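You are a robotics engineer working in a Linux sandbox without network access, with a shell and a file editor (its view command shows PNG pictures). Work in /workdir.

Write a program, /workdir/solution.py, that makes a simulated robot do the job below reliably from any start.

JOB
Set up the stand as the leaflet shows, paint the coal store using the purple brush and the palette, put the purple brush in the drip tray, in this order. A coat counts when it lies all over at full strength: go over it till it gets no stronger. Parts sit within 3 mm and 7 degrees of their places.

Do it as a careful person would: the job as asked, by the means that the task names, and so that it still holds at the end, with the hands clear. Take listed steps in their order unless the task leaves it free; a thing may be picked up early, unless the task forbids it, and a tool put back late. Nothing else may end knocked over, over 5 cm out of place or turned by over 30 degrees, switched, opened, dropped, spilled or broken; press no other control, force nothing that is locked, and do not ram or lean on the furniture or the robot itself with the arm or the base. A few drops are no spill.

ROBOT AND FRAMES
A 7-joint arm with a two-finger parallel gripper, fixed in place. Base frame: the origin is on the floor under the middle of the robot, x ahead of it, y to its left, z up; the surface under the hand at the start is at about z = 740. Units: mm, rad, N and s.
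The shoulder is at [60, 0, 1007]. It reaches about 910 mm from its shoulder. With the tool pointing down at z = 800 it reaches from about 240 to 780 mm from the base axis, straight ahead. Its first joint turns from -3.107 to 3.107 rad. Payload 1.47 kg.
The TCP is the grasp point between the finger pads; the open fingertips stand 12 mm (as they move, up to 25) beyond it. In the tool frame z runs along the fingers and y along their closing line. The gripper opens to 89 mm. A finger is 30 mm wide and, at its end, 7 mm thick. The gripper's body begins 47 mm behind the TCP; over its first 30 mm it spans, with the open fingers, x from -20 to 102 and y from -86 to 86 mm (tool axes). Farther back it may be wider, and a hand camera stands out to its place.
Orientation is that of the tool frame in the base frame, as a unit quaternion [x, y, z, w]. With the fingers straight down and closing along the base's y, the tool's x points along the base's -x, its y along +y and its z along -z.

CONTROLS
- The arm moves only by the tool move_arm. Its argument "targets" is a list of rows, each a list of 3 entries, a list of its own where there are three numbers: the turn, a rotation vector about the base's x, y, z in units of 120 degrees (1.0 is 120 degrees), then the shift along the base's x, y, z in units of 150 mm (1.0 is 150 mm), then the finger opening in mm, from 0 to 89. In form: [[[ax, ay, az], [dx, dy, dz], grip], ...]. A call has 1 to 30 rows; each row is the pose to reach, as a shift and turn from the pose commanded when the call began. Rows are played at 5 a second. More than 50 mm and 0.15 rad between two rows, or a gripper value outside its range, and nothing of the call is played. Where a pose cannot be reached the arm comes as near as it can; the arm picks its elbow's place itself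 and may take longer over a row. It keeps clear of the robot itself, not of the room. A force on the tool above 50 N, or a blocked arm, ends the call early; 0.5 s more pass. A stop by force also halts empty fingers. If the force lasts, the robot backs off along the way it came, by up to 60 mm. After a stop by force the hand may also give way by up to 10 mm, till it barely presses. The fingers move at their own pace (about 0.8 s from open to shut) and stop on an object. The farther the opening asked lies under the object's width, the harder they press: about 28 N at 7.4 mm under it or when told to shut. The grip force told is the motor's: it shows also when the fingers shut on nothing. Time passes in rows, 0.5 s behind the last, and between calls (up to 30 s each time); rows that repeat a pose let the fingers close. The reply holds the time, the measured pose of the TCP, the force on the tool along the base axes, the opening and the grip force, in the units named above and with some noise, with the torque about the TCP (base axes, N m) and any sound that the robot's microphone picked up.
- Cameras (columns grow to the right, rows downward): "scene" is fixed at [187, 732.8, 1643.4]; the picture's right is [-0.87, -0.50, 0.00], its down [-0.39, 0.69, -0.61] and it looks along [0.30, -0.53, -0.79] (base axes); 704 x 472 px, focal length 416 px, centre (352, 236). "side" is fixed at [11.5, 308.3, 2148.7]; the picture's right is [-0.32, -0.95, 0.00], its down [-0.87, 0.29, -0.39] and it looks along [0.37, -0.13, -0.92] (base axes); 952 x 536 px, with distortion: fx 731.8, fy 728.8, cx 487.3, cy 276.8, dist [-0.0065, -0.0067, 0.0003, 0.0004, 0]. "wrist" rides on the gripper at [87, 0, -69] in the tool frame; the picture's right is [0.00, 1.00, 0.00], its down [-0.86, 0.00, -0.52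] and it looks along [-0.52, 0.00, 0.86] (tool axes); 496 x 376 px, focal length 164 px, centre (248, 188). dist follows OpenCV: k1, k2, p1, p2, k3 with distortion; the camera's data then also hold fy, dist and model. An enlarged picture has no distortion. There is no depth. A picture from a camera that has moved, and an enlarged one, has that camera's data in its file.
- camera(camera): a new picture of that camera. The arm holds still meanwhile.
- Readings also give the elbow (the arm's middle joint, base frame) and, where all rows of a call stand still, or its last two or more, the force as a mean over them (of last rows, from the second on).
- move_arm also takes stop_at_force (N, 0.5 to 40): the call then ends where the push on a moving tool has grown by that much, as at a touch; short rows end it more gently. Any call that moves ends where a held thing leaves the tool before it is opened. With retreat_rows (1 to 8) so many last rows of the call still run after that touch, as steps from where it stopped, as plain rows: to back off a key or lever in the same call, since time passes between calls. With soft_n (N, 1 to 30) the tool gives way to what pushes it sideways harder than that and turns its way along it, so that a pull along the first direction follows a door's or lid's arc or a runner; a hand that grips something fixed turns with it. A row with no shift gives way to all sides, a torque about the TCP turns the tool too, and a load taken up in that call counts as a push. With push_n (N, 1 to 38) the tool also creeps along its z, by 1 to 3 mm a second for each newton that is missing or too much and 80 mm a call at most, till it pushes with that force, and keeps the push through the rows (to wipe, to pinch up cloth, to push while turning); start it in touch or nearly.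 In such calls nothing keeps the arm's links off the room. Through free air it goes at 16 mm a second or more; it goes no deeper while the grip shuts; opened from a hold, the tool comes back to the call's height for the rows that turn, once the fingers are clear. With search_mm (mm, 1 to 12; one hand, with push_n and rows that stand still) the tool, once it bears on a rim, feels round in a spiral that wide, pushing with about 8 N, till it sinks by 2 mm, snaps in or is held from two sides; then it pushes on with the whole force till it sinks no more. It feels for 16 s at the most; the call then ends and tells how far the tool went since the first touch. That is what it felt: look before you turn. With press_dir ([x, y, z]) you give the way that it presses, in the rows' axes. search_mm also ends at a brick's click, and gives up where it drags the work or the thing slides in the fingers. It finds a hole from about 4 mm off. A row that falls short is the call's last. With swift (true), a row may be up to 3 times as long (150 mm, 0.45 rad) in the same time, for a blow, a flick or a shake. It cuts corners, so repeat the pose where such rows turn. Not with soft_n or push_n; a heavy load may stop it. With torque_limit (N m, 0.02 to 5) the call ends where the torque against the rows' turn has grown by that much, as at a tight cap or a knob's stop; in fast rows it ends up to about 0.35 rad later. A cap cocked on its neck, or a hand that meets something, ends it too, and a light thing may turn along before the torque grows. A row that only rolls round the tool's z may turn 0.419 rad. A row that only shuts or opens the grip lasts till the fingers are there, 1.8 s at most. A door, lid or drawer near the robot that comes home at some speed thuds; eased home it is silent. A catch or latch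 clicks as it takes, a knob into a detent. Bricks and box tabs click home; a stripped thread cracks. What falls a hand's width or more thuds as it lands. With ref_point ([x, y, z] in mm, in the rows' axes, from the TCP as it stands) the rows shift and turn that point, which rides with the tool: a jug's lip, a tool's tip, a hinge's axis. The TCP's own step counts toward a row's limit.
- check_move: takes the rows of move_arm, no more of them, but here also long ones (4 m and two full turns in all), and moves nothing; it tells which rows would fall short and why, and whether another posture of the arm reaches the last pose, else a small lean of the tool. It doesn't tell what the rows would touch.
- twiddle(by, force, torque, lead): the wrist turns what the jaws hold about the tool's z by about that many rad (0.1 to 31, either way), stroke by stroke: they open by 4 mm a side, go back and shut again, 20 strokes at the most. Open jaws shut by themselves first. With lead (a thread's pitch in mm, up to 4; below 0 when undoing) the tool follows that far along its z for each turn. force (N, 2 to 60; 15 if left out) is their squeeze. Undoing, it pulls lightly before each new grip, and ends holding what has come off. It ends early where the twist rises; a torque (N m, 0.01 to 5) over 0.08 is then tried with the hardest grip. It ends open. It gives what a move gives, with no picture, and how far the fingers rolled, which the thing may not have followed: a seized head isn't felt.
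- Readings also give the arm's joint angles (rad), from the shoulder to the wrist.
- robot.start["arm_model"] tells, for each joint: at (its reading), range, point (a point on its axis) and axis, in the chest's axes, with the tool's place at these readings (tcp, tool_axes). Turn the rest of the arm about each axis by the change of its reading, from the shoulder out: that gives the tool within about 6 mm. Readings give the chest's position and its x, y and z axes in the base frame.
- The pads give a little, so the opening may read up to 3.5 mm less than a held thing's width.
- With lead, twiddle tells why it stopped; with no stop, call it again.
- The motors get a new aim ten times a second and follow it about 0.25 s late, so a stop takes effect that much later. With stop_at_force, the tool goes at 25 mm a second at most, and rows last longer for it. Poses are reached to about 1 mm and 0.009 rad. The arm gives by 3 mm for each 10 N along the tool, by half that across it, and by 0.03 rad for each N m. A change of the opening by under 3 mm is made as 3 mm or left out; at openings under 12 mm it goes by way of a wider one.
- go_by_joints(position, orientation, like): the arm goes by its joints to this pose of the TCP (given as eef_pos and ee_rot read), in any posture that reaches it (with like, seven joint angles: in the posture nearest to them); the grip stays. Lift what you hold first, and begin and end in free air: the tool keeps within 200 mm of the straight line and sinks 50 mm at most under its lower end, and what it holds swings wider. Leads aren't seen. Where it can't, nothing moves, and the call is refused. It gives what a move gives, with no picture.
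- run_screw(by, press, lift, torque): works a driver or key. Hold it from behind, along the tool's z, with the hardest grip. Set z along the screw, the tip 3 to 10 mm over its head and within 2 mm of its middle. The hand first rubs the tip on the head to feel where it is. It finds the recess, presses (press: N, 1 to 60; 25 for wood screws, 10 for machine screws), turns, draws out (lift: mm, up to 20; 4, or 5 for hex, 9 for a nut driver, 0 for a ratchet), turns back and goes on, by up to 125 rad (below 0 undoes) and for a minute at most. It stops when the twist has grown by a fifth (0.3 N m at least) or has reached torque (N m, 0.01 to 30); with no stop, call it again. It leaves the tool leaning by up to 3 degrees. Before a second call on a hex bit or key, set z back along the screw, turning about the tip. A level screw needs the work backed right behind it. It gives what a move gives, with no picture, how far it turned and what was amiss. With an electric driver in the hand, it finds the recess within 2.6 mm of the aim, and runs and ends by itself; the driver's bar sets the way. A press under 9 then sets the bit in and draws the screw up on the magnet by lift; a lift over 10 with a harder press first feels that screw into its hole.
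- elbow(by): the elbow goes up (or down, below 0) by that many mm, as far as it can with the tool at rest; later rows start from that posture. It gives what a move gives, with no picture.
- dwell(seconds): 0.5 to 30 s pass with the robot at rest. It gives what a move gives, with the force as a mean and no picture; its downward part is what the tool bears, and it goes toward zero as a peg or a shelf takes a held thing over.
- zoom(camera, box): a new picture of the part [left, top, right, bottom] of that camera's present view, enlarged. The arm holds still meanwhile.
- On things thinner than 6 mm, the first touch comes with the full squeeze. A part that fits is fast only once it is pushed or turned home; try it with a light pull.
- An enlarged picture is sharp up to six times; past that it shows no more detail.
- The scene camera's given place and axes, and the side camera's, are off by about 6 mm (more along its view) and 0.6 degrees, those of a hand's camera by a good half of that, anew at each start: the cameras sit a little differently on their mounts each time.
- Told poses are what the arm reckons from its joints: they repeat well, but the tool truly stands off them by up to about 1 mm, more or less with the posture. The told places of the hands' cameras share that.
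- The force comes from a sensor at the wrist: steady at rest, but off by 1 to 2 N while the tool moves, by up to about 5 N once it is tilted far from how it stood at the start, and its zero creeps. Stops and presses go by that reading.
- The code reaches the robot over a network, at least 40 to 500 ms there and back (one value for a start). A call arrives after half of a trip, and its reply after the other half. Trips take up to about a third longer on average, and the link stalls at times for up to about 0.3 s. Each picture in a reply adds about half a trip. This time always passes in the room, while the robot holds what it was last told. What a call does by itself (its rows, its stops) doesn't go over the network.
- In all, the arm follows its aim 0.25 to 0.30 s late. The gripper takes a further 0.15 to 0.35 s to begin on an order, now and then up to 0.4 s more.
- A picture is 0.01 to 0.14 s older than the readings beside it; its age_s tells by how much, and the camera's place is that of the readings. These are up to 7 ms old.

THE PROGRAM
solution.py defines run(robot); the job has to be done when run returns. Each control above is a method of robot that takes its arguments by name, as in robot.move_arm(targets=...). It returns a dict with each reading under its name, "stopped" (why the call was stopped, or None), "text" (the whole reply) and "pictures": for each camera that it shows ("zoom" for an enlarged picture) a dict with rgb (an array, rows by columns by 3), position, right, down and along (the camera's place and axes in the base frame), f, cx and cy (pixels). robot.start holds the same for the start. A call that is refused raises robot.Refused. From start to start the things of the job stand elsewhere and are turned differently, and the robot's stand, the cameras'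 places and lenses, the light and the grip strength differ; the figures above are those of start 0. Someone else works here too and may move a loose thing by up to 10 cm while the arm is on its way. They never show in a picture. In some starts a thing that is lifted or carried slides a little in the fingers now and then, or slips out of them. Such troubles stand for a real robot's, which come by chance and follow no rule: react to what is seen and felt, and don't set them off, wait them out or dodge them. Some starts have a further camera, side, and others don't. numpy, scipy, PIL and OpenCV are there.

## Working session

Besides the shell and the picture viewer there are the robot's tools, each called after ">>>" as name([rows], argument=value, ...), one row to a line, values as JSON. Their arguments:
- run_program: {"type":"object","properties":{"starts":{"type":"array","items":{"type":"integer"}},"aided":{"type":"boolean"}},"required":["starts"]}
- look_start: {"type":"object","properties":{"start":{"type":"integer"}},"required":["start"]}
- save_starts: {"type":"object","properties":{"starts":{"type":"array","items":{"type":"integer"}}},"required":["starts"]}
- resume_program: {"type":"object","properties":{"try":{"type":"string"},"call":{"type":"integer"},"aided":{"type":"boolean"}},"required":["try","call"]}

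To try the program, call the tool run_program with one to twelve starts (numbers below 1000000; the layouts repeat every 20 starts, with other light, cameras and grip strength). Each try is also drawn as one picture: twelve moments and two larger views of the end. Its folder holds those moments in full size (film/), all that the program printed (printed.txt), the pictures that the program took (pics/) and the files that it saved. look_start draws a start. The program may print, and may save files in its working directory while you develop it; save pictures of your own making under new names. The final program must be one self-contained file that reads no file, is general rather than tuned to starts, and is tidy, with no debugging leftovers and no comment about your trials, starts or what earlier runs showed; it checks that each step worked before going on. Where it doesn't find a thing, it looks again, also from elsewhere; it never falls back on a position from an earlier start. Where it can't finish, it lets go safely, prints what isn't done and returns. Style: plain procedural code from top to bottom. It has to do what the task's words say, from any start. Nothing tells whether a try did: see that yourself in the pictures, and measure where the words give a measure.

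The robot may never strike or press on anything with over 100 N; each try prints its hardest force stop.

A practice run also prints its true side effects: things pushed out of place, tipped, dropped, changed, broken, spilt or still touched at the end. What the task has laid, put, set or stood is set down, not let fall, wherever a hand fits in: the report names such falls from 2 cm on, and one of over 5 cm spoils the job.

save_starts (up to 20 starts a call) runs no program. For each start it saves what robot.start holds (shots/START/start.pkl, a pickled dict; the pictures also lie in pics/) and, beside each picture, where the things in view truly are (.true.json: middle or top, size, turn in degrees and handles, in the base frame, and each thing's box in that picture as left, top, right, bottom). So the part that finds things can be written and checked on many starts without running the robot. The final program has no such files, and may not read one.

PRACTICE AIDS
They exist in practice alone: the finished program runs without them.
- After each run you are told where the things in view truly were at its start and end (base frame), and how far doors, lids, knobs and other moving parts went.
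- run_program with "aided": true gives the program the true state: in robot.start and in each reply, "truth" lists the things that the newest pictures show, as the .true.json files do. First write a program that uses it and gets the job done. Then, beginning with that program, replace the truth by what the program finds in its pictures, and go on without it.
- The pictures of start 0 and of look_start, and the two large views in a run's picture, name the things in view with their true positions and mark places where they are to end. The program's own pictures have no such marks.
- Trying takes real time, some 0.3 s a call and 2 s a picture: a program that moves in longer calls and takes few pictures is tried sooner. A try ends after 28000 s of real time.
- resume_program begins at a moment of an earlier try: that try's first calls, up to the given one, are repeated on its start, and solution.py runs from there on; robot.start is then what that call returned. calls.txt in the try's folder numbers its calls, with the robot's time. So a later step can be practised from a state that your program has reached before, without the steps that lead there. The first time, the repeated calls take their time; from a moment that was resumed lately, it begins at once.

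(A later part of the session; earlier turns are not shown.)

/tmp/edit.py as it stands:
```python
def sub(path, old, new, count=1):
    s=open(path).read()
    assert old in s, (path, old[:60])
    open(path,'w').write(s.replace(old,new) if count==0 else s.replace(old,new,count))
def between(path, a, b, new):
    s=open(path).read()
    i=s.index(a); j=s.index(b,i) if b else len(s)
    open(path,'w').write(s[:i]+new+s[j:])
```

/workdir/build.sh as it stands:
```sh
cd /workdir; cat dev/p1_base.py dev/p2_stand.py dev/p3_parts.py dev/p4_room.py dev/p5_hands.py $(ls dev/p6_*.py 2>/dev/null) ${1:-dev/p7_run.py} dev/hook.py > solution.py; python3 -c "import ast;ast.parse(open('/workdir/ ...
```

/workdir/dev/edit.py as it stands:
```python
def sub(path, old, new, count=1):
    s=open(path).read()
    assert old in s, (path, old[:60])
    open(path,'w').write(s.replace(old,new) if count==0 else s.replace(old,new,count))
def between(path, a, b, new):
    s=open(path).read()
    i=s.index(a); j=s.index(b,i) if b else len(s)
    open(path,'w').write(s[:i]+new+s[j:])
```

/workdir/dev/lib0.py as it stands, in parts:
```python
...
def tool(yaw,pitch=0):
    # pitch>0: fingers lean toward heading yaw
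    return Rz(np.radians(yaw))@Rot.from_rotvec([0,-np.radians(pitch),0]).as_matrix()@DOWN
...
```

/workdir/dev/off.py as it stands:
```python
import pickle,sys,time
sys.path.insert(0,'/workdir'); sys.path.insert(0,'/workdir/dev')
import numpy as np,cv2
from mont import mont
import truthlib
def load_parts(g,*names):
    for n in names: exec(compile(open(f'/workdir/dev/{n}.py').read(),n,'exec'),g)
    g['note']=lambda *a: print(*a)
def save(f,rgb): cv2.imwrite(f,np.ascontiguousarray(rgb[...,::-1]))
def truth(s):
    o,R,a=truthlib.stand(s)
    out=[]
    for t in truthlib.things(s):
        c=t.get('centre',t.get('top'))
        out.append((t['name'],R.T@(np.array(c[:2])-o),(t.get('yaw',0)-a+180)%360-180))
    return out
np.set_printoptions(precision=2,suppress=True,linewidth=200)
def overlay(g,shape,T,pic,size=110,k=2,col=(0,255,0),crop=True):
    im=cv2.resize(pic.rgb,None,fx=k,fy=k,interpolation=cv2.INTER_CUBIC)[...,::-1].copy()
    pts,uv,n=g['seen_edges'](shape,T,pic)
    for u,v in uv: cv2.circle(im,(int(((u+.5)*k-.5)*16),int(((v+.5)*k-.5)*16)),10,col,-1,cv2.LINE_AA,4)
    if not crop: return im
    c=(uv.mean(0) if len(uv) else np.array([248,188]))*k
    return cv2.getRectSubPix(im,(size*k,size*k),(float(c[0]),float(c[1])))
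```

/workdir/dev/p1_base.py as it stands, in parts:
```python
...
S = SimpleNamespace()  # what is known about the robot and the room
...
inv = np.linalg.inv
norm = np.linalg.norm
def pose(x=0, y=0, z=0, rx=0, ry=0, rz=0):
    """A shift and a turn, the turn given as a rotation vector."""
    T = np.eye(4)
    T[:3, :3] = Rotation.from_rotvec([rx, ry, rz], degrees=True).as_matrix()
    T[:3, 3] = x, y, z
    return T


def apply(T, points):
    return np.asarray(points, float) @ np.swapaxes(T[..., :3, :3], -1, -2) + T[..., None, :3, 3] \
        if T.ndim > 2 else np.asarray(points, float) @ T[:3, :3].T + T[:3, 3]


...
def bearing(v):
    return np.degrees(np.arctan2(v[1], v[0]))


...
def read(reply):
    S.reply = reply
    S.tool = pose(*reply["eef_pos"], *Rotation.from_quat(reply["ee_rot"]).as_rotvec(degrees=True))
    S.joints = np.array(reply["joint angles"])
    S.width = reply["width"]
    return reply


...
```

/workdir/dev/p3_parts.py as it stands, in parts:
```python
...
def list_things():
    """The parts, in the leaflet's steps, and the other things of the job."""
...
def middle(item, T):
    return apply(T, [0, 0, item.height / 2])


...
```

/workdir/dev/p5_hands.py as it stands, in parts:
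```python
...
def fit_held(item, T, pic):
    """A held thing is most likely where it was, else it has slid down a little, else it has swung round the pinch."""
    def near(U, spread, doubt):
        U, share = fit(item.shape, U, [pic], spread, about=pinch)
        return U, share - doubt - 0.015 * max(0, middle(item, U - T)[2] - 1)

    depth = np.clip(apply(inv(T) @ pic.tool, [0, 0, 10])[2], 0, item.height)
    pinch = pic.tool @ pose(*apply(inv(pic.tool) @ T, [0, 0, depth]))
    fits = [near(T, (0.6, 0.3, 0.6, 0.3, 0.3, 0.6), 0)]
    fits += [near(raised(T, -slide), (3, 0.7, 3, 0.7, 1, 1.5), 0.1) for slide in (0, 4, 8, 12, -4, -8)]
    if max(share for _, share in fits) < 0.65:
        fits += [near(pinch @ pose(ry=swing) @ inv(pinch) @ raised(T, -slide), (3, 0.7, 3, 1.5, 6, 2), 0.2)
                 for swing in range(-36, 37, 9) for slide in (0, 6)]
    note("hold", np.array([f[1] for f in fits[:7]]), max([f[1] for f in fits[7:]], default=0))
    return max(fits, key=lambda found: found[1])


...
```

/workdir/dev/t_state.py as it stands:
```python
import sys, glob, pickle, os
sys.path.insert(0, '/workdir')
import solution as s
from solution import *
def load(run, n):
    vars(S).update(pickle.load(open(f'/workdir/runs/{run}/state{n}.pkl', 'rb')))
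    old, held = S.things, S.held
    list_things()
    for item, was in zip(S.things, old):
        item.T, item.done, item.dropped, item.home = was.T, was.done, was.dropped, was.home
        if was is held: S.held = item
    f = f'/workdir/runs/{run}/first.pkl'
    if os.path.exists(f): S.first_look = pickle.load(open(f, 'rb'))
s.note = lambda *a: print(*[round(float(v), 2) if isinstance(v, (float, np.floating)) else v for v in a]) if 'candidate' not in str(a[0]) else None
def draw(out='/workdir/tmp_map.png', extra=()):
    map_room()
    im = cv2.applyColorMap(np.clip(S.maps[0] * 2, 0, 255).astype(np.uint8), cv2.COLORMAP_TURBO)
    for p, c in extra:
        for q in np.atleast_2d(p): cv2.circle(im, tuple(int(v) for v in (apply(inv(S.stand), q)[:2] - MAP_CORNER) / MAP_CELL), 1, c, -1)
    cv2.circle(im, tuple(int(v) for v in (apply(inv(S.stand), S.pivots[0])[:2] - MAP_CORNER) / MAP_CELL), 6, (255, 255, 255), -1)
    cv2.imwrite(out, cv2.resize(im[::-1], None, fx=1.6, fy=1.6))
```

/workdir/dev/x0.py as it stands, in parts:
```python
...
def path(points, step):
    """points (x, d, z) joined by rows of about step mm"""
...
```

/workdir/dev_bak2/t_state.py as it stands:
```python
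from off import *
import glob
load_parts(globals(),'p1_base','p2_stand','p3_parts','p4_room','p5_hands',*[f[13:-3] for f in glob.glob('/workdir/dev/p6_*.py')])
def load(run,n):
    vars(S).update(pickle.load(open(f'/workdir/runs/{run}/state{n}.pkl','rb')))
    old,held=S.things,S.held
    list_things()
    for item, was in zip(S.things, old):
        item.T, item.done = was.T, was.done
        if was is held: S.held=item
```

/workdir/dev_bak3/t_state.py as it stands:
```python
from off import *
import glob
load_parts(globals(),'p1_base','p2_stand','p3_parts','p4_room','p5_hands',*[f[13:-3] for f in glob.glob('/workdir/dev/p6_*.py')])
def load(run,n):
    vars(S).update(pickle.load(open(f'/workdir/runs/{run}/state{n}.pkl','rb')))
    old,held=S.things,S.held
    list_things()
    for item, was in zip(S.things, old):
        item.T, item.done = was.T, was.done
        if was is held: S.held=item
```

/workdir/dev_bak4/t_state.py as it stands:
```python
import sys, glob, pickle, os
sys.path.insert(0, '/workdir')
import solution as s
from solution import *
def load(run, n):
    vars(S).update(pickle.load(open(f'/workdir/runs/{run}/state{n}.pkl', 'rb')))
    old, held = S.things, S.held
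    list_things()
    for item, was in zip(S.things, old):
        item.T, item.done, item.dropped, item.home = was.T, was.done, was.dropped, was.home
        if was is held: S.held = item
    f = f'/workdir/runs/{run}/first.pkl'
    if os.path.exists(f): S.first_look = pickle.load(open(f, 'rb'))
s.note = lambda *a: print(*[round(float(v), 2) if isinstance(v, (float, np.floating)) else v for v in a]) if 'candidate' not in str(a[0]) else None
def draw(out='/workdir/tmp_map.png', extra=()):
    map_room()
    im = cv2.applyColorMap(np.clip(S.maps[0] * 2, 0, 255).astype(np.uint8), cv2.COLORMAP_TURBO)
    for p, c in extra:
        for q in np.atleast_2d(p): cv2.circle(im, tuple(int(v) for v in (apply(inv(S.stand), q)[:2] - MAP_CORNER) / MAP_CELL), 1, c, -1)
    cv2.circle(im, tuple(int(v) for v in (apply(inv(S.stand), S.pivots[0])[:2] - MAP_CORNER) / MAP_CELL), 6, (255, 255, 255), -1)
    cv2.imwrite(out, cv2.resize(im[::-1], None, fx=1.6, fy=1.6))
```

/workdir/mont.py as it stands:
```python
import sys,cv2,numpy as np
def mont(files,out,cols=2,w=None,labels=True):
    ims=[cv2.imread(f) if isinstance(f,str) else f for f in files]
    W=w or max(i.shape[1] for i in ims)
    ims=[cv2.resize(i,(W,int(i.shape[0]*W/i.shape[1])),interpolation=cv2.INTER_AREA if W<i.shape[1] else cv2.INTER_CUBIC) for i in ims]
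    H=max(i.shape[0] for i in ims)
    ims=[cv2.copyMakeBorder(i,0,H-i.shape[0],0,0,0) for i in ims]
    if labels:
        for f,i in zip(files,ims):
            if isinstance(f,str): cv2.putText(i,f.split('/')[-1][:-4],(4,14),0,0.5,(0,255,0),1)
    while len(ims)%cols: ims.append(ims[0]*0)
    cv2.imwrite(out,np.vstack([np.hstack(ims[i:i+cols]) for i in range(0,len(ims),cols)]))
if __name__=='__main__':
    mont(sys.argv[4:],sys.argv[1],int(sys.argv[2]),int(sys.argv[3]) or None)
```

```bash
cd /workdir/dev; cat > t_slide.py <<'EOF'
from t_state import *
import re
S.reply={}; list_things(); byname={t.name:t for t in S.things}
cases=[]
for f in sorted(glob.glob('/workdir/runs/03[4-9]*/log.txt')+glob.glob('/workdir/runs/04[01]*/log.txt')):
    L=open(f).read().split('\n'); first=False
    for i,l in enumerate(L):
        if 'gripped' in l: first=True
        m=re.search(r'hold ([\d.]+) \[([^\]]*)\] \[([^\]]*)\] \[([^\]]*)\]',l); m2=re.search(r'moved \[([^\]]*)\] \[([^\]]*)\]',l)
        if m: sh,t=(np.array(m.group(k).split(),float) for k in (3,4))
        elif m2: sh,t=(np.array(m2.group(k).split(),float) for k in (1,2))
        else: continue
        was,first=first,False
        if not was: continue
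        n=int(L[i+1].split()[-1]); d=pickle.load(open(f[:-7]+f'fit{n:03d}.pkl','rb'))
        item=byname[d['name']]; tool=d['pic'].tool
        new=inv(tool)@d['T']; old=inv(pose(0,0,0,*t))@new; old[:3,3]=new[:3,3]-sh
        key={"brown pot": "brown", "red pot": "red paint", "cream pot": "cream", "grey pot": "grey", "red brush": "round brush"}.get(item.name, item.name)
        P=tool@old
        tr=min([x for x in d['truth'] if key in x['name'] and 'centre' in x],key=lambda x:norm(x['centre']-middle(item,P)),default=None)
        if tr is None: continue
        F=pose(rz=bearing(tool[:,1])-90)[:3,:3]
        e=F.T@(tr['centre']-middle(item,P))
        cases.append((f[14:-8],n,item.name,P,tr,e))
        if norm(e)>2.8: print(f[14:-8],n,item.name,e.round(1),'tilt',tr['tilt'],'prior tilt',round(np.degrees(np.arccos(P[2,2].clip(-1,1)))),'tool z',(F.T@tool[:3,2]).round(1))
pickle.dump(cases,open('/tmp/holds.pkl','wb'))
for nm in ('pot','cup','sponge','palette','beaker','handle','cradle','store','red brush','purple brush'):
    E=np.array([c[5] for c in cases if c[2].endswith(nm) and norm(c[5])<2.8]); print(nm,len(E),E.mean(0).round(2),E.std(0).round(2))
EOF
python3 t_slide.py
```

```text
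035_start2 3 brown pot [-0.1 -0.1 -2.9] tilt 0 prior tilt 0 tool z [-0.  0. -1.]
035_start2 53 cradle [-0.9  0.4 -4.4] tilt 0 prior tilt 0 tool z [-0.  0. -1.]
035_start5 35 thimble cup [-0.5  1.   3.2] tilt 3 prior tilt 0 tool z [ 0.  0. -1.]
035_start7 58 coal store [ 0.1  1.2 -2.8] tilt 3 prior tilt 0 tool z [-0.3 -0.  -1. ]
037_start10 45 thimble cup [-2.2  0.2  3.6] tilt 2 prior tilt 0 tool z [ 0.3 -0.  -1. ]
037_start11 34 thimble cup [-0.5  0.2  3.6] tilt 1 prior tilt 0 tool z [-0. -0. -1.]
037_start13 8 red pot [ 0.3 -0.  -9.6] tilt 1 prior tilt 0 tool z [ 0. -0. -1.]
037_start2 18 grey pot [-0.3  0.  -4.5] tilt 0 prior tilt 0 tool z [-0.  0. -1.]
039_start14 67 red brush [-1.3  0.  -2.9] tilt 1 prior tilt 0 tool z [ 0.8 -0.  -0.6]
039_start14 72 red brush [-2.   2.1  0. ] tilt 0 prior tilt 0 tool z [ 0.6  0.  -0.8]
039_start17 3 brown pot [ -1.   -0.1 -12.2] tilt 2 prior tilt 0 tool z [-0.  0. -1.]
039_start17 18 grey pot [  0.9   0.4 -12.7] tilt 1 prior tilt 0 tool z [-0. -0. -1.]
039_start18 32 thimble cup [ 0.1 -0.6  6.6] tilt 3 prior tilt 0 tool z [ 0.  0. -1.]
041_start25 42 palette [-1.9 -0.1  2.4] tilt 0 prior tilt 0 tool z [ 0.  0. -1.]
041_start27 18 grey pot [ -0.1   0.7 -13. ] tilt 1 prior tilt 0 tool z [ 0. -0. -1.]
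041_start28 38 palette [-0.2  0.4 -3.2] tilt 0 prior tilt 0 tool z [ 0. -0. -1.]
pot 130 [-0.23  0.04 -0.01] [0.66 0.59 0.68]
cup 68 [-0.33 -0.11  0.27] [0.84 0.68 0.66]
sponge 36 [-0.02  0.14  0.08] [0.69 0.53 0.71]
palette 32 [-0.01 -0.08  0.87] [0.52 0.63 0.59]
beaker 33 [-0.12 -0.13  0.25] [0.66 0.61 0.63]
handle 35 [-0.35  0.06  0.13] [0.54 0.57 0.78]
cradle 45 [-0.2   0.09  0.2 ] [0.68 0.52 0.7 ]
store 32 [-0.42  0.02  0.36] [0.52 0.53 0.91]
red brush 71 [-0.23 -0.03  0.24] [0.74 0.41 0.71]
purple brush 29 [ 0.11 -0.1   0.21] [0.58 0.59 0.6 ]
```

```bash
cd /workdir && python3 - <<'EOF'
import sys; sys.path.insert(0,'dev')
from edit import *
sub('dev/p5_hands.py','''    pinch = pic.tool @ pose(*apply(inv(pic.tool) @ T, [0, 0, depth]))''','''    pinch = pose(*apply(T, [0, 0, depth]), rz=bearing(pic.tool[:, 1]) - 90)''')
sub('dev/p5_hands.py','(3, 0.7, 3, 0.7, 1, 1.5), 0.1)','(0.6, 0.4, 3, 0.7, 1, 1), 0.1)')
sub('dev/p5_hands.py','(3, 0.7, 3, 1.5, 6, 2), 0.2)','(2, 0.7, 3, 1.5, 6, 2), 0.2)')
sub('dev/p5_hands.py','(0.6, 0.3, 0.6, 0.3, 0.3, 0.6), 0)','(0.4, 0.3, 0.6, 0.3, 0.3, 0.6), 0)')
EOF
sh build.sh; cd dev; cat > t_h6.py <<'EOF'
from t_state import *
S.reply={}; list_things(); byname={t.name:t for t in S.things}
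last=[None]; s.note=lambda *a: last.__setitem__(0,a)
res={}
for run,n,name,P,tr,e in pickle.load(open('/tmp/holds.pkl','rb'))[int(sys.argv[1])::2]:
    if name.endswith(('pot','beaker','handle')) and norm(e)<2 and n%3: continue
    d=pickle.load(open(f'/workdir/runs/{run}/fit{n:03d}.pkl','rb')); item=byname[name]
    T,sh=fit_held(item,P,d['pic'])
    F=pose(rz=bearing(d['pic'].tool[:,1])-90)[:3,:3]
    a=F.T@(tr['centre']-middle(item,T)); b=F.T@(tr['centre']-middle(item,d['T']))
    dt=round(np.degrees(np.arccos(T[2,2].clip(-1,1)))-tr['tilt'])
    res.setdefault(name.split()[-1],[]).append([e[0],a[0],b[0]])
    if abs(a[0])>1.9 or abs(a[2])>2.2 or abs(dt)>2: print(run,n,name,'prior',e.round(1),'new',a.round(1),dt,'logged',b.round(1),last[0][1].round(2),round(last[0][2],2))
for k,v in res.items(): print(k,len(v),np.mean(v,0).round(2),np.std(v,0).round(2))
EOF
(OMP_NUM_THREADS=1 python3 t_h6.py 0 > /tmp/h0.txt & OMP_NUM_THREADS=1 python3 t_h6.py 1 > /tmp/h1.txt; wait; cat /tmp/h0.txt /tmp/h1.txt)
```

```text
039_start14 67 red brush prior [-1.3  0.  -2.9] new [-1.1  0.4 -3.3] -1 logged [-0.9  0.4 -3.3] [0.75 0.66 0.65 0.5  0.52 0.61 0.34] 0
041_start21 28 thimble cup prior [ 2.1  0.4 -0.7] new [ 2.   0.5 -0.8] -1 logged [ 1.9  0.5 -0.8] [0.68 0.57 0.59 0.08 0.16 0.55 0.15] 0
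041_start25 42 palette prior [-1.9 -0.1  2.4] new [-1.7 -0.3  2.4] 0 logged [-1.6 -0.3  2.3] [0.94 0.83 0.82 0.17 0.2  0.82 0.05] 0
041_start27 23 sponge prior [-0.5  1.   1.4] new [-2.1  1.   2.2] -1 logged [-2.3  1.   2.5] [0.37 0.25 0.3  0.28 0.39 0.15 0.08] 0.72
pot 36 [-0.45 -0.5  -0.53] [0.61 0.57 0.56]
sponge 17 [-0.3  -0.35 -0.36] [0.49 0.6  0.64]
cup 37 [-0.43 -0.51 -0.94] [0.77 0.71 0.87]
beaker 2 [-0.55 -0.53 -0.53] [0.02 0.01 0.01]
cradle 24 [-0.36 -0.4  -0.42] [0.78 0.65 0.63]
brush 49 [-0.05 -0.13 -0.09] [0.74 0.62 0.66]
palette 18 [-0.12 -0.18 -0.2 ] [0.5  0.45 0.45]
handle 12 [-0.45 -0.45 -0.44] [0.34 0.29 0.31]
store 17 [-0.44 -0.34 -0.35] [0.53 0.44 0.49]
035_start7 58 coal store prior [ 0.1  1.2 -2.8] new [-0.   1.3 -2.9] -2 logged [-4.3  0.4 16.6] [0.39 0.31 0.35 0.32 0.29 0.41 0.2 ] 0.39
037_start10 45 thimble cup prior [-2.2  0.2  3.6] new [-2.3  0.1  0.9] -1 logged [-2.6  0.   0.9] [0.19 0.78 0.11 0.06 0.15 0.77 0.76] 0
039_start14 8 red pot prior [-1.9 -0.8 -0.9] new [-2.  -0.4 -1.1] 0 logged [-2.1 -0.4 -1. ] [0.71 0.61 0.61 0.08 0.11 0.61 0.13] 0
039_start14 53 handle prior [-1.9 -0.3 -0.8] new [-1.9  0.3 -0.8] 0 logged [-1.9  0.3 -0.8] [0.66 0.58 0.58 0.15 0.11 0.58 0.06] 0
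039_start14 72 red brush prior [-2.   2.1  0. ] new [-2.   2.7 -0.4] 0 logged [-1.8  2.6 -0.3] [0.87 0.87 0.85 0.57 0.45 0.89 0.36] 0
039_start18 32 thimble cup prior [ 0.1 -0.6  6.6] new [-0.2 -0.3  0.3] -3 logged [-5.4 -0.6  7.7] [0.19 0.63 0.12 0.17 0.26 0.56 0.51] 0.54
041_start26 30 thimble cup prior [ 2.3 -0.   0.1] new [ 2.  -0.2 -0.4] -1 logged [ 0.  -0.4  1.4] [0.67 0.62 0.65 0.09 0.05 0.56 0.53] 0
cup 35 [-0.27 -0.34 -0.83] [0.91 0.88 1.11]
palette 16 [-0.01 -0.02 -0.08] [0.67 0.56 0.52]
cradle 22 [-0.05 -0.07 -0.07] [0.51 0.49 0.5 ]
store 16 [-0.36 -0.29 -0.55] [0.51 0.48 1.09]
brush 53 [-0.27 -0.32 -0.32] [0.71 0.61 0.58]
pot 30 [-0.32 -0.39 -0.44] [0.72 0.68 0.65]
sponge 19 [ 0.23  0.12 -0.08] [0.74 0.64 0.99]
handle 9 [-0.61 -0.7  -0.74] [0.7  0.65 0.62]
beaker 2 [-1.23 -1.3  -1.32] [0.49 0.41 0.38]
```

```bash
cd /workdir/dev; cat > t_c26.py <<'EOF'
from t_state import *
S.reply={}; list_things()
R='/workdir/runs/041_start26/'
for n in (30,32,34,36):
    d=pickle.load(open(R+f'fit{n:03d}.pkl','rb')); e=pickle.load(open(R+f'fit{n+1:03d}.pkl','rb'))
    tr=min([x for x in d['truth'] if 'cup' in x['name']],key=lambda x:norm(x['centre']-d['T'][:3,3]))
    print(d['name'],e['name'],'believed',apply(d['T'],[0,0,13]),'true',tr['centre'],tr['tilt'],'target',apply(e['T'],[-126,-10,27]))
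EOF
python3 t_c26.py; cd ..; grep "TRUTH thimble" runs/041_start26/log.txt | tail -2;  python3 mont.py tmp_m.png 2 800 runs/041_start26/fit030_*.jpg runs/041_start26/fit031_*.jpg runs/041_start26/fit028_*.jpg runs/041_start26/fit029_*.jpg
```

```text
thimble cup stand believed [382.27 368.75 809.62] true [382.0, 369.0, 811.0] 1 target [383.73 370.64 766.72]
thimble cup stand believed [382.73 370.46 809.67] true [383.0, 371.0, 811.0] 1 target [383.52 370.56 766.76]
thimble cup stand believed [383.5  370.32 809.57] true [384.0, 371.0, 811.0] 0 target [383.48 370.52 766.82]
thimble cup stand believed [382.95 370.36 808.78] true [383.0, 371.0, 810.0] 0 target [383.5  370.61 766.71]
[788.6]       TRUTH thimble cup [-125.88  -57.76   26.35] yaw 139.91 tilt 0 foot [754.0, 780.0]
[788.6]       TRUTH thimble cup [-125.81  -11.09   26.35] yaw -55.09 tilt 0 foot [754.0, 780.0]
```

View /workdir/tmp_m.png

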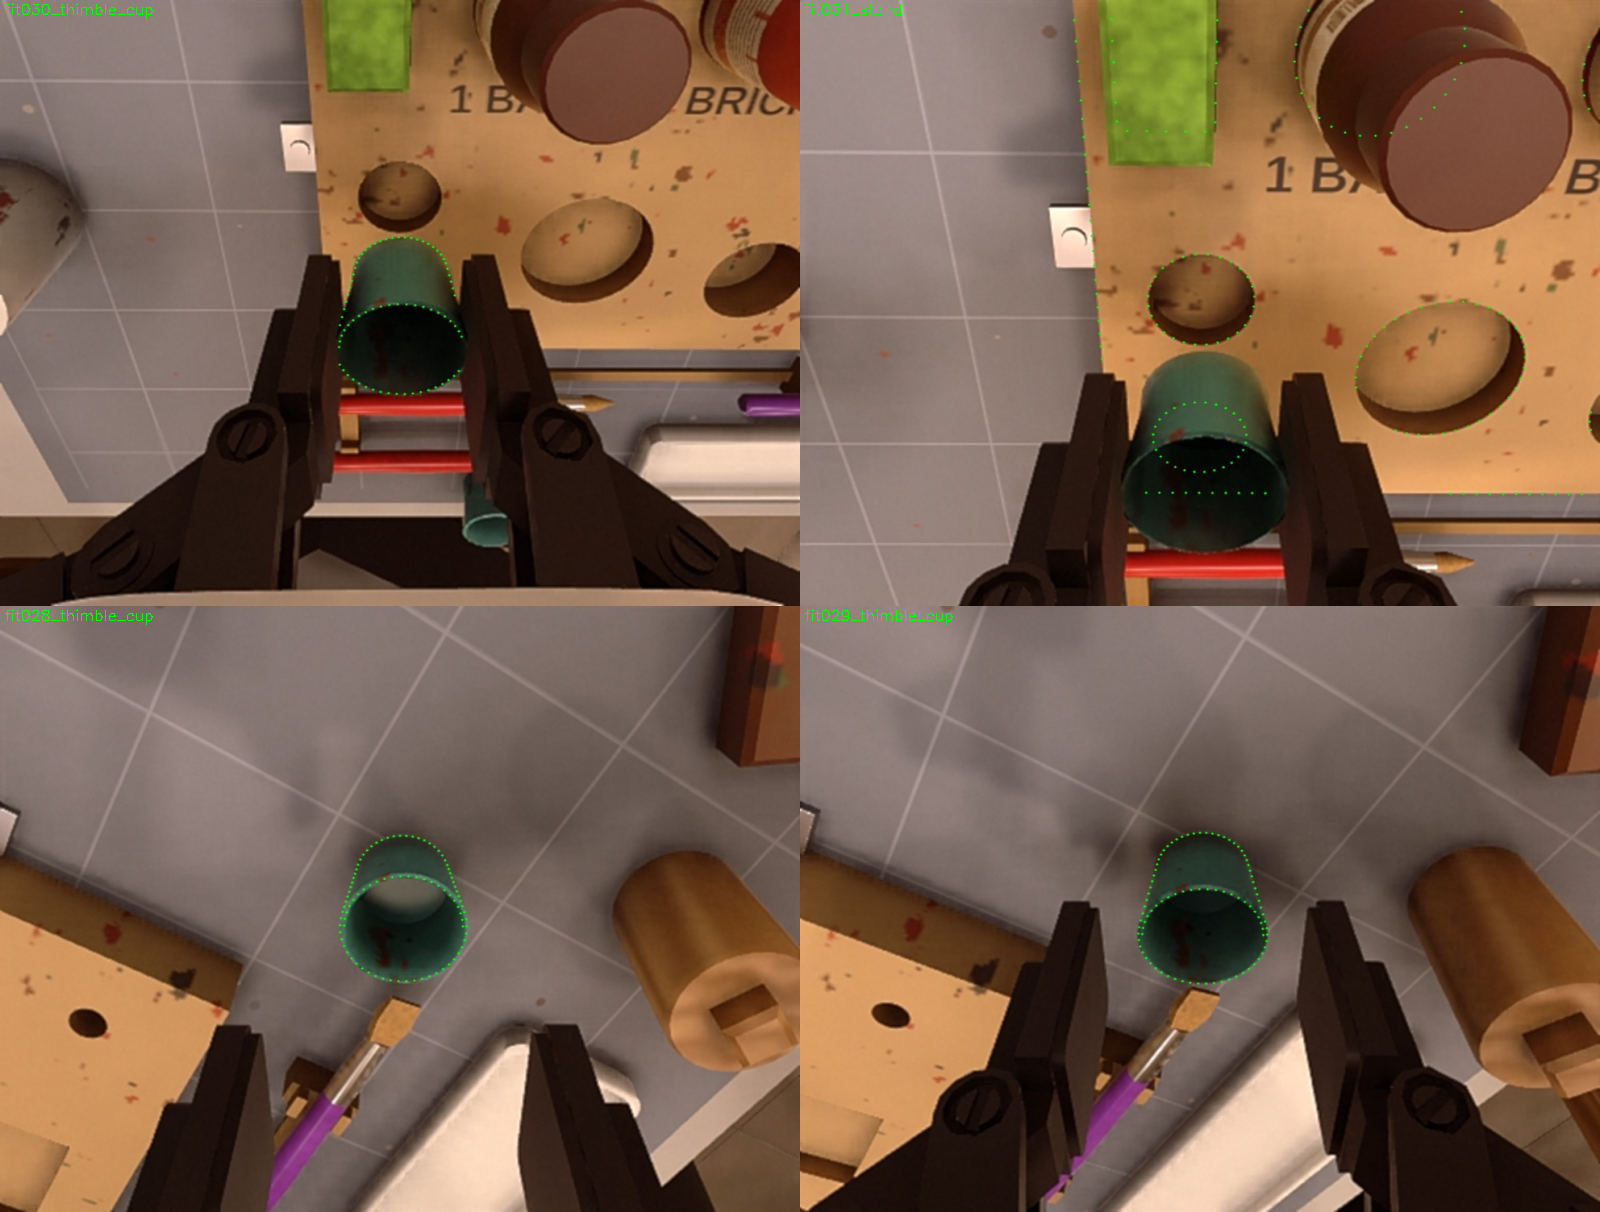

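```bash
cd /workdir; python3 - <<'EOF'
import glob,re,collections
cnt=collections.Counter()
for f in sorted(glob.glob('runs/03[4-9]*/log.txt')+glob.glob('runs/04*/log.txt')):
    name=''; seq=[]
    for l in open(f):
        m=re.search(r'\] confirm ([a-z ]+)',l)
        if m: name=m.group(1)
        m=re.search(r'seating \[([^\]]*)\] \[([^\]]*)\]',l)
        if m: seq.append([round(float(v),1) for v in m.group(2).split()])
        if ('seated' in l or 'TROUBLE' in l) and seq:
            cnt[name]+=1
            if len(seq)>1: print(f[5:-8],name,seq)
            seq=[]
print(cnt)
EOF
grep -h -E "calibration \[|^\[[0-9.]*\] mount" runs/041_start2[0-9]/log.txt | awk 'NR%3!=1' | cut -c1-170 | grep mount
```

```text
035_start2 red brush  [[-0.2, 0.8, 20.1], [0.0, 0.1, 20.0], [-1.9, 0.2, 20.3], [0.4, -1.4, 19.7], [1.6, -0.2, 19.7], [0.8, 0.6, 19.9], [1.0, 0.9, 19.7], [-0.5, 0.5, 17.3], [-3.6, -1.6, 19.1], [-0.9, -3.1, 19.0], [0.7, -2.2, 19.7], [2.1, -0.7, 18.9], [2.1, 1.3, 19.6], [1.1, 2.8, 19.4], [-1.2, 2.5, 19.1], [-2.5, 0.6, 19.5]]
035_start2 red brush  [[-0.6, 0.2, 19.7], [0.1, -0.6, 18.9], [-0.9, -0.6, 19.8], [-0.0, -1.9, 19.5], [1.3, -0.8, 19.9], [1.6, 0.9, 19.1], [-0.6, 1.2, 18.6], [-2.5, 1.2, 18.9], [-2.7, -1.1, 19.7], [0.2, -2.4, 19.7], [0.7, -2.0, 19.8], [2.9, -0.7, 19.1], [1.9, 1.3, 19.4], [0.5, 3.3, 20.1], [-2.3, 2.2, 19.5], [-2.5, 0.1, 19.9]]
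035_start2 red brush  [[0.0, -0.5, 20.4], [-0.2, 0.4, 20.4], [-1.1, -1.2, 19.5], [-0.1, -1.4, 19.7], [1.7, -0.8, 19.6], [1.1, 0.8, 19.8], [-0.4, 1.1, 19.7], [-2.1, 1.0, 19.2], [-2.3, -2.1, 19.3], [-0.2, -2.9, 18.4], [1.1, -2.6, 19.4], [2.4, -0.4, 17.1], [1.8, 1.0, 16.9], [0.9, 2.8, 19.3], [-1.2, 2.8, 17.8], [-2.6, 0.3, 17.7]]
035_start2 red brush  [[0.4, -0.6, 19.5], [0.4, 0.1, 18.0], [-1.6, -0.6, 18.6], [0.4, -1.6, 19.1], [1.3, -0.0, 17.5], [1.3, 0.8, 18.2], [-0.3, 1.6, 19.4], [-1.8, 0.5, 18.9], [-2.1, -2.0, 19.1], [-1.6, -2.4, 19.2], [1.5, -1.9, 19.1], [3.2, -0.6, 19.4], [2.9, 1.8, 19.1], [0.5, 3.0, 19.1], [-1.7, 2.5, 19.1], [-2.9, 0.2, 19.2]]
035_start2 red brush  [[0.3, -0.4, 16.9], [-0.2, 0.2, 8.9], [-1.2, -0.4, 10.0], [0.2, -2.0, 18.3], [1.6, -1.1, 18.3], [1.7, 1.3, 18.1], [-0.6, 0.9, 16.9], [-0.5, 0.6, 12.3], [-2.8, -1.5, 18.2], [-0.9, -2.6, 17.8], [1.8, -2.6, 18.1], [3.1, -0.5, 18.1], [2.1, 2.0, 17.8], [0.7, 3.1, 18.4], [-1.7, 2.4, 17.9], [-2.7, 1.2, 17.8]]
035_start2 red brush  [[0.0, 0.7, 9.5], [-0.4, -0.1, 10.8], [-0.6, -0.1, 13.7], [1.0, -2.6, 18.4], [0.7, -0.8, 17.6], [0.8, 1.2, 18.2], [-0.2, 0.7, 17.6], [-1.4, 0.3, 14.9], [-2.5, -2.2, 19.4], [-0.9, -2.6, 19.3], [1.8, -2.9, 19.1], [3.1, -0.8, 19.3], [2.3, 1.1, 18.7], [0.3, 3.0, 18.8], [-1.7, 2.1, 19.4], [-3.1, 0.3, 19.0]]
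035_start2 red brush  [[0.6, -0.8, 16.2], [0.7, 0.2, 10.0], [-1.6, -1.0, 18.1], [0.5, -2.1, 17.8], [1.4, -0.8, 19.0], [0.4, 0.9, 19.4], [0.8, 1.0, 19.2], [-1.8, 0.9, 17.9], [-2.9, -1.6, 18.8], [-0.5, -3.7, 17.8], [1.9, -2.8, 19.0], [3.4, -1.3, 17.7], [3.1, 1.4, 19.0], [1.1, 2.9, 19.0], [-1.8, 2.5, 17.8], [-2.8, 0.7, 17.6]]
035_start3 thimble cup  [[-0.1, -0.6, 3.5], [0.2, -0.5, 3.8], [-1.0, 1.9, 7.8], [-1.4, 1.4, 7.6], [-1.9, -1.1, 7.4], [0.5, -1.4, -0.6]]
035_start3 thimble cup  [[-0.6, -0.5, 3.3], [-0.6, -0.5, 3.3], [-1.4, -0.6, 2.8]]
035_start4 sponge  [[0.5, 0.7, 4.4], [1.9, 0.6, -2.3]]
035_start5 thimble cup  [[0.3, -0.5, 5.0], [0.0, 0.3, 1.4]]
035_start6 red brush  [[0.2, -0.2, 41.1], [-0.1, -0.1, 41.6], [0.9, 0.1, 42.3], [-1.2, 0.7, 41.9], [0.6, -0.5, 42.7], [0.3, -0.2, 42.9], [1.0, 0.6, 43.1], [0.6, 0.4, 42.9], [-0.4, 0.8, 42.5], [-0.1, -0.5, 42.3], [-0.3, -0.5, 42.1], [1.1, -0.8, 43.2], [1.3, 0.4, 43.0], [0.7, 0.2, 43.3], [0.9, 0.8, 43.2], [-0.3, 1.6, 42.9]]
035_start7 red brush  [[-0.1, 0.1, 20.8], [0.5, -0.0, 19.2], [-0.9, 0.2, 20.1], [0.3, -1.1, 20.1], [1.7, -1.0, 19.4], [2.4, 1.2, 20.0], [-0.2, 0.9, 20.0], [-1.8, 0.3, 19.8], [-1.9, -0.6, 19.5], [-0.4, -3.3, 19.8], [1.7, -2.4, 19.5], [3.3, -0.8, 20.1], [3.0, 1.1, 20.3], [0.6, 2.4, 20.2], [-2.1, 2.2, 19.8], [-2.6, 0.6, 19.8]]
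035_start7 red brush  [[-0.5, 0.0, 19.9], [0.9, -0.4, 19.5], [-1.9, -0.1, 19.4], [-0.5, -0.9, 17.0], [1.4, -1.4, 19.7], [1.9, 0.4, 19.4], [1.2, 0.8, 19.4], [-1.2, 0.5, 19.4], [-2.2, -0.9, 18.1], [-1.1, -2.8, 18.1], [1.8, -2.8, 17.7], [2.1, -0.8, 17.9], [2.9, 1.2, 19.1], [1.1, 3.7, 17.8], [-1.7, 3.6, 17.4], [-2.6, 1.7, 17.9]]
035_start7 red brush  [[-0.3, 0.1, 20.7], [0.1, 0.1, 19.2], [-1.5, -0.9, 19.7], [0.2, -2.4, 19.7], [0.8, -0.8, 19.7], [1.9, 0.8, 18.5], [0.4, 1.4, 19.6], [-1.6, 1.2, 19.7], [-2.6, -1.2, 20.3], [-0.6, -1.7, 20.5], [1.9, -2.9, 20.0], [2.7, -0.6, 19.2], [3.2, 1.3, 19.6], [0.5, 2.5, 20.1], [-1.0, 2.5, 19.6], [-3.4, 0.7, 19.5]]
035_start7 red brush  [[0.5, -0.5, 12.3], [0.8, 0.2, 15.3], [-1.0, 0.3, 17.5], [0.0, -1.1, 19.2], [0.8, -1.1, 19.1], [1.2, 0.7, 16.8], [1.0, 1.4, 19.6], [-0.7, 0.9, 17.4], [-2.9, -0.7, 18.1], [-2.2, -2.1, 16.9], [1.1, -3.0, 18.7], [2.4, -1.7, 19.1], [3.4, 0.6, 19.0], [1.5, 2.6, 17.4], [-1.0, 3.7, 18.3], [-2.6, 1.0, 19.2]]
035_start7 red brush  [[0.3, 0.3, 20.8], [-0.3, -0.8, 20.0], [-0.8, -0.5, 20.5], [0.3, -1.5, 20.2], [0.5, -0.5, 19.7], [1.9, 0.8, 19.3], [0.3, 1.4, 19.1], [-1.0, 0.6, 20.2], [-2.5, -1.4, 19.6], [-0.3, -3.8, 20.3], [1.4, -3.2, 19.0], [2.6, -1.2, 18.7], [2.9, 0.4, 19.7], [0.1, 2.9, 19.8], [-1.3, 2.2, 18.1], [-2.1, 0.4, 20.3]]
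035_start7 red brush  [[0.5, -0.6, 9.6], [-0.7, 0.2, 16.6], [-0.6, -0.4, 17.8], [-1.2, -1.8, 17.4], [1.4, -1.7, 19.1], [1.3, 0.4, 18.2], [0.1, 2.0, 19.7], [-0.3, 1.4, 19.0], [-2.9, -0.9, 17.7], [-2.1, -2.5, 18.0], [0.5, -2.7, 17.9], [2.8, -1.1, 17.8], [3.1, 1.5, 19.1], [2.0, 2.4, 17.9], [-1.2, 2.8, 17.8], [-3.2, 2.0, 19.7]]
035_start7 red brush  [[-0.1, 0.2, 17.6], [0.1, -0.5, 11.3], [-0.8, -0.5, 19.2], [0.2, -1.4, 18.0], [1.2, -1.3, 17.2], [1.4, 0.1, 16.9], [0.1, 2.4, 17.9], [-1.7, 0.8, 17.6], [-3.8, -2.6, 17.5], [-0.2, -3.0, 17.6], [1.3, -2.3, 19.8], [2.7, -1.1, 17.4], [2.5, 2.8, 18.4], [0.5, 2.2, 17.6], [-1.5, 3.0, 19.2], [-2.6, 0.1, 17.1]]
037_start10 red pot  [[0.1, -0.3, 16.4], [-0.3, -0.0, 14.7], [0.3, 0.9, -0.3]]
037_start10 thimble cup  [[0.1, -0.4, 3.4], [-0.4, -0.4, 3.6], [-0.4, 2.1, 7.6], [-2.0, 1.5, 7.2], [-0.7, -1.0, -0.4]]
037_start13 thimble cup  [[0.1, -0.4, 4.2], [-0.1, -0.4, 0.2]]
037_start13 cradle  [[0.3, 0.2, 8.2], [0.7, 0.0, 8.4], [1.3, 1.1, 8.2], [-0.9, 1.2, 8.4], [-1.1, 0.4, 8.1], [-0.9, -0.9, 7.9], [0.6, -1.7, 8.4], [1.2, -0.8, 8.1], [1.9, 1.4, 7.8], [-0.1, 2.4, 8.0], [-2.1, 2.0, 8.1], [-3.2, -0.1, 8.1], [-2.6, -2.5, 7.9], [0.4, -2.6, 8.0], [1.9, -1.8, 8.0], [2.6, 0.7, 8.1]]
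037_start13 cradle  [[-0.1, -0.3, 7.9], [-0.3, 0.1, 8.4], [1.4, 1.0, 8.4], [-0.0, 1.9, 8.6], [-0.6, 0.6, 8.2], [-0.4, -0.6, 8.3], [0.4, -1.4, 8.3], [2.2, -0.6, 8.2], [2.1, 1.4, 8.2], [-0.3, 2.5, 8.5], [-2.2, 1.1, 7.9], [-3.2, 0.2, 8.2], [-2.4, -1.7, 8.6], [0.1, -2.9, 8.2], [2.6, -2.1, 8.4], [3.4, -0.5, 8.3]]
037_start13 cradle  [[-0.5, 0.5, 8.3], [-0.3, 0.1, 8.3], [1.7, 1.4, 8.3], [0.0, 1.7, 8.2], [-0.5, 0.5, 8.3], [-1.0, -1.5, 8.2], [0.3, -1.8, 8.3], [1.5, -0.1, 8.4], [1.4, 2.1, 8.2], [0.1, 2.7, 8.2], [-2.3, 2.3, 8.1], [-2.7, 0.2, 8.1], [-1.2, -1.9, 8.3], [0.1, -3.5, 8.2], [2.3, -1.6, 7.9], [2.2, -0.1, 8.2]]
037_start13 cradle  [[-0.0, 0.4, 8.2], [-0.6, -0.4, 8.1], [1.3, 1.3, 8.1], [-0.6, 1.5, 8.1], [-1.8, 0.3, 8.1], [-1.4, -1.4, 8.2], [0.2, -1.7, 7.9], [1.4, -0.5, 8.2], [2.3, 2.2, 8.3], [0.2, 2.9, 7.9], [-1.7, 2.5, 8.3], [-3.0, 0.3, 8.1], [-2.5, -2.4, 8.2], [-0.1, -2.6, 7.9], [1.2, -2.1, 8.3], [3.1, 0.2, 8.1]]
037_start13 cradle  [[-0.1, -0.2, 8.2], [-0.2, -0.3, 8.1], [1.6, 1.4, 8.4], [0.1, 1.8, 8.2], [-1.6, 0.4, 8.4], [-0.8, -0.6, 10.8], [0.6, -1.3, 8.8], [1.8, -0.7, 8.5], [2.0, 2.5, 8.3], [0.3, 3.5, 8.5], [-2.5, 1.1, 8.3], [-2.4, -1.0, 7.9], [-2.2, -1.8, 8.7], [-0.1, -3.4, 8.2], [2.1, -2.0, 8.5], [2.8, 0.6, 8.0]]
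037_start13 cradle  [[-0.2, -0.6, 8.1], [-0.3, 0.0, 7.8], [1.4, 1.3, 8.2], [-1.0, 1.3, 8.1], [-1.1, 0.8, 8.5], [-1.8, -0.8, 8.3], [0.1, -2.3, 8.2], [1.5, -0.7, 7.9], [3.1, 2.5, 8.3], [-0.2, 2.9, 8.0], [-1.6, 1.3, 8.1], [-3.5, -0.4, 8.0], [-2.4, -2.2, 8.0], [-0.3, -2.4, 8.2], [2.5, -2.6, 8.3], [2.9, -0.0, 8.4]]
037_start13 cradle  [[0.1, -0.0, 8.0], [-0.4, 0.5, 8.3], [0.8, 1.3, 8.2], [-0.3, 2.0, 8.2], [-1.6, 1.2, 8.5], [-0.6, -0.4, 8.4], [0.5, -1.8, 8.3], [1.3, -0.6, 7.9], [1.6, 1.9, 7.8], [0.1, 2.6, 8.0], [-1.6, 2.3, 8.1], [-2.8, -0.6, 8.3], [-2.0, -1.6, 7.9], [-0.5, -3.0, 8.4], [2.3, -1.5, 8.1], [2.5, -0.1, 8.1]]
037_start7 thimble cup  [[-0.4, 0.1, 3.6], [-0.4, -0.1, 3.7], [1.8, 0.9, 7.2], [-0.0, 1.4, 7.1], [-0.8, 0.5, 6.9], [-0.1, -2.0, -1.1]]
039_start0 thimble cup  [[-0.8, -0.2, 3.3], [0.5, -0.6, 3.4], [-0.8, 2.4, 7.8], [0.3, -1.0, -0.5]]
039_start13 red brush  [[0.4, 0.0, 15.8], [-0.1, -0.0, 15.9], [0.6, -1.0, 15.5], [1.7, -0.2, 14.8], [1.5, 1.1, 15.2], [-0.7, 1.2, 15.8], [-0.8, 0.2, 15.5], [0.1, -1.8, 15.5], [1.4, -3.0, 15.7], [2.5, -1.6, 15.5], [3.0, 0.7, 15.1], [2.0, 2.9, 15.5], [-0.4, 3.0, 15.8], [-1.8, 0.7, 15.5], [-3.4, 0.3, 15.3], [-1.4, -2.5, 15.2]]
039_start14 beaker  [[-0.4, -0.1, 5.1], [-0.5, -0.3, 5.1], [0.7, -0.1, 0.1]]
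039_start17 red brush  [[-0.4, 0.4, 18.0], [0.8, -0.1, -0.3]]
039_start3 thimble cup  [[0.1, -0.5, 3.6], [-0.2, -0.3, 3.6], [-1.5, 2.3, 7.8], [-2.0, 0.6, 7.3], [0.9, -0.7, -0.5]]
041_start20 sponge  [[-0.1, 0.1, 3.4], [0.1, -0.5, 1.6]]
041_start20 thimble cup  [[-0.7, 0.1, 3.5], [-0.6, 0.2, 3.6], [-0.3, 2.5, 7.7], [-1.4, 0.5, 7.3], [-0.5, -0.6, -0.3]]
041_start26 thimble cup  [[0.4, 0.3, 7.0], [0.4, 0.3, 6.9], [2.2, -0.1, 7.0], [1.2, 1.1, 7.3]]
Counter({'red brush ': 73, 'thimble cup ': 68, 'cradle ': 38, 'brown pot ': 33, 'red pot ': 33, 'cream pot ': 33, 'grey pot ': 33, 'sponge ': 33, 'palette ': 33, 'beaker ': 33, 'handle ': 33, 'coal store ': 32})
[27.3] mount [ 86.36  -0.33 -71.41] [-0.06 -0.19 -0.08] stand [591.66 263.51 739.93] -90.0
[33.5] mount [ 80.69   2.78 -65.17] [-0.05  0.16  0.14] stand [550.94 218.21 741.05] -44.84
[28.3] mount [ 83.99   1.59 -67.59] [-0.03  0.26 -0.  ] stand [407.3  358.   739.31] -45.17
[28.3] mount [ 82.34   3.74 -67.09] [ 0.1  -0.49  0.19] stand [479.12 428.9  740.39] -45.02
[27.4] mount [ 87.93   0.5  -70.61] [0.02 0.12 0.11] stand [479.23 358.68 741.02] -44.89
[27.9] mount [ 89.69   1.45 -75.22] [ 0.02 -0.1  -0.49] stand [584.25 322.18 739.12] -45.0
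[27.0] mount [ 89.77  -1.05 -73.19] [ 0.31  0.44 -0.02] stand [479.93 289.04 740.65] -44.91
[26.8] mount [ 86.31   4.24 -75.02] [-0.19 -0.05  0.19] stand [443.59 322.15 739.04] -45.06
[33.1] mount [ 81.37   0.59 -61.25] [0.13 0.26 0.12] stand [491.94 265.7  740.4 ] -90.02
[27.2] mount [ 85.61  -2.27 -69.89] [ 0.39 -0.08  0.17] stand [492.05 264.16 739.21] -90.07
```

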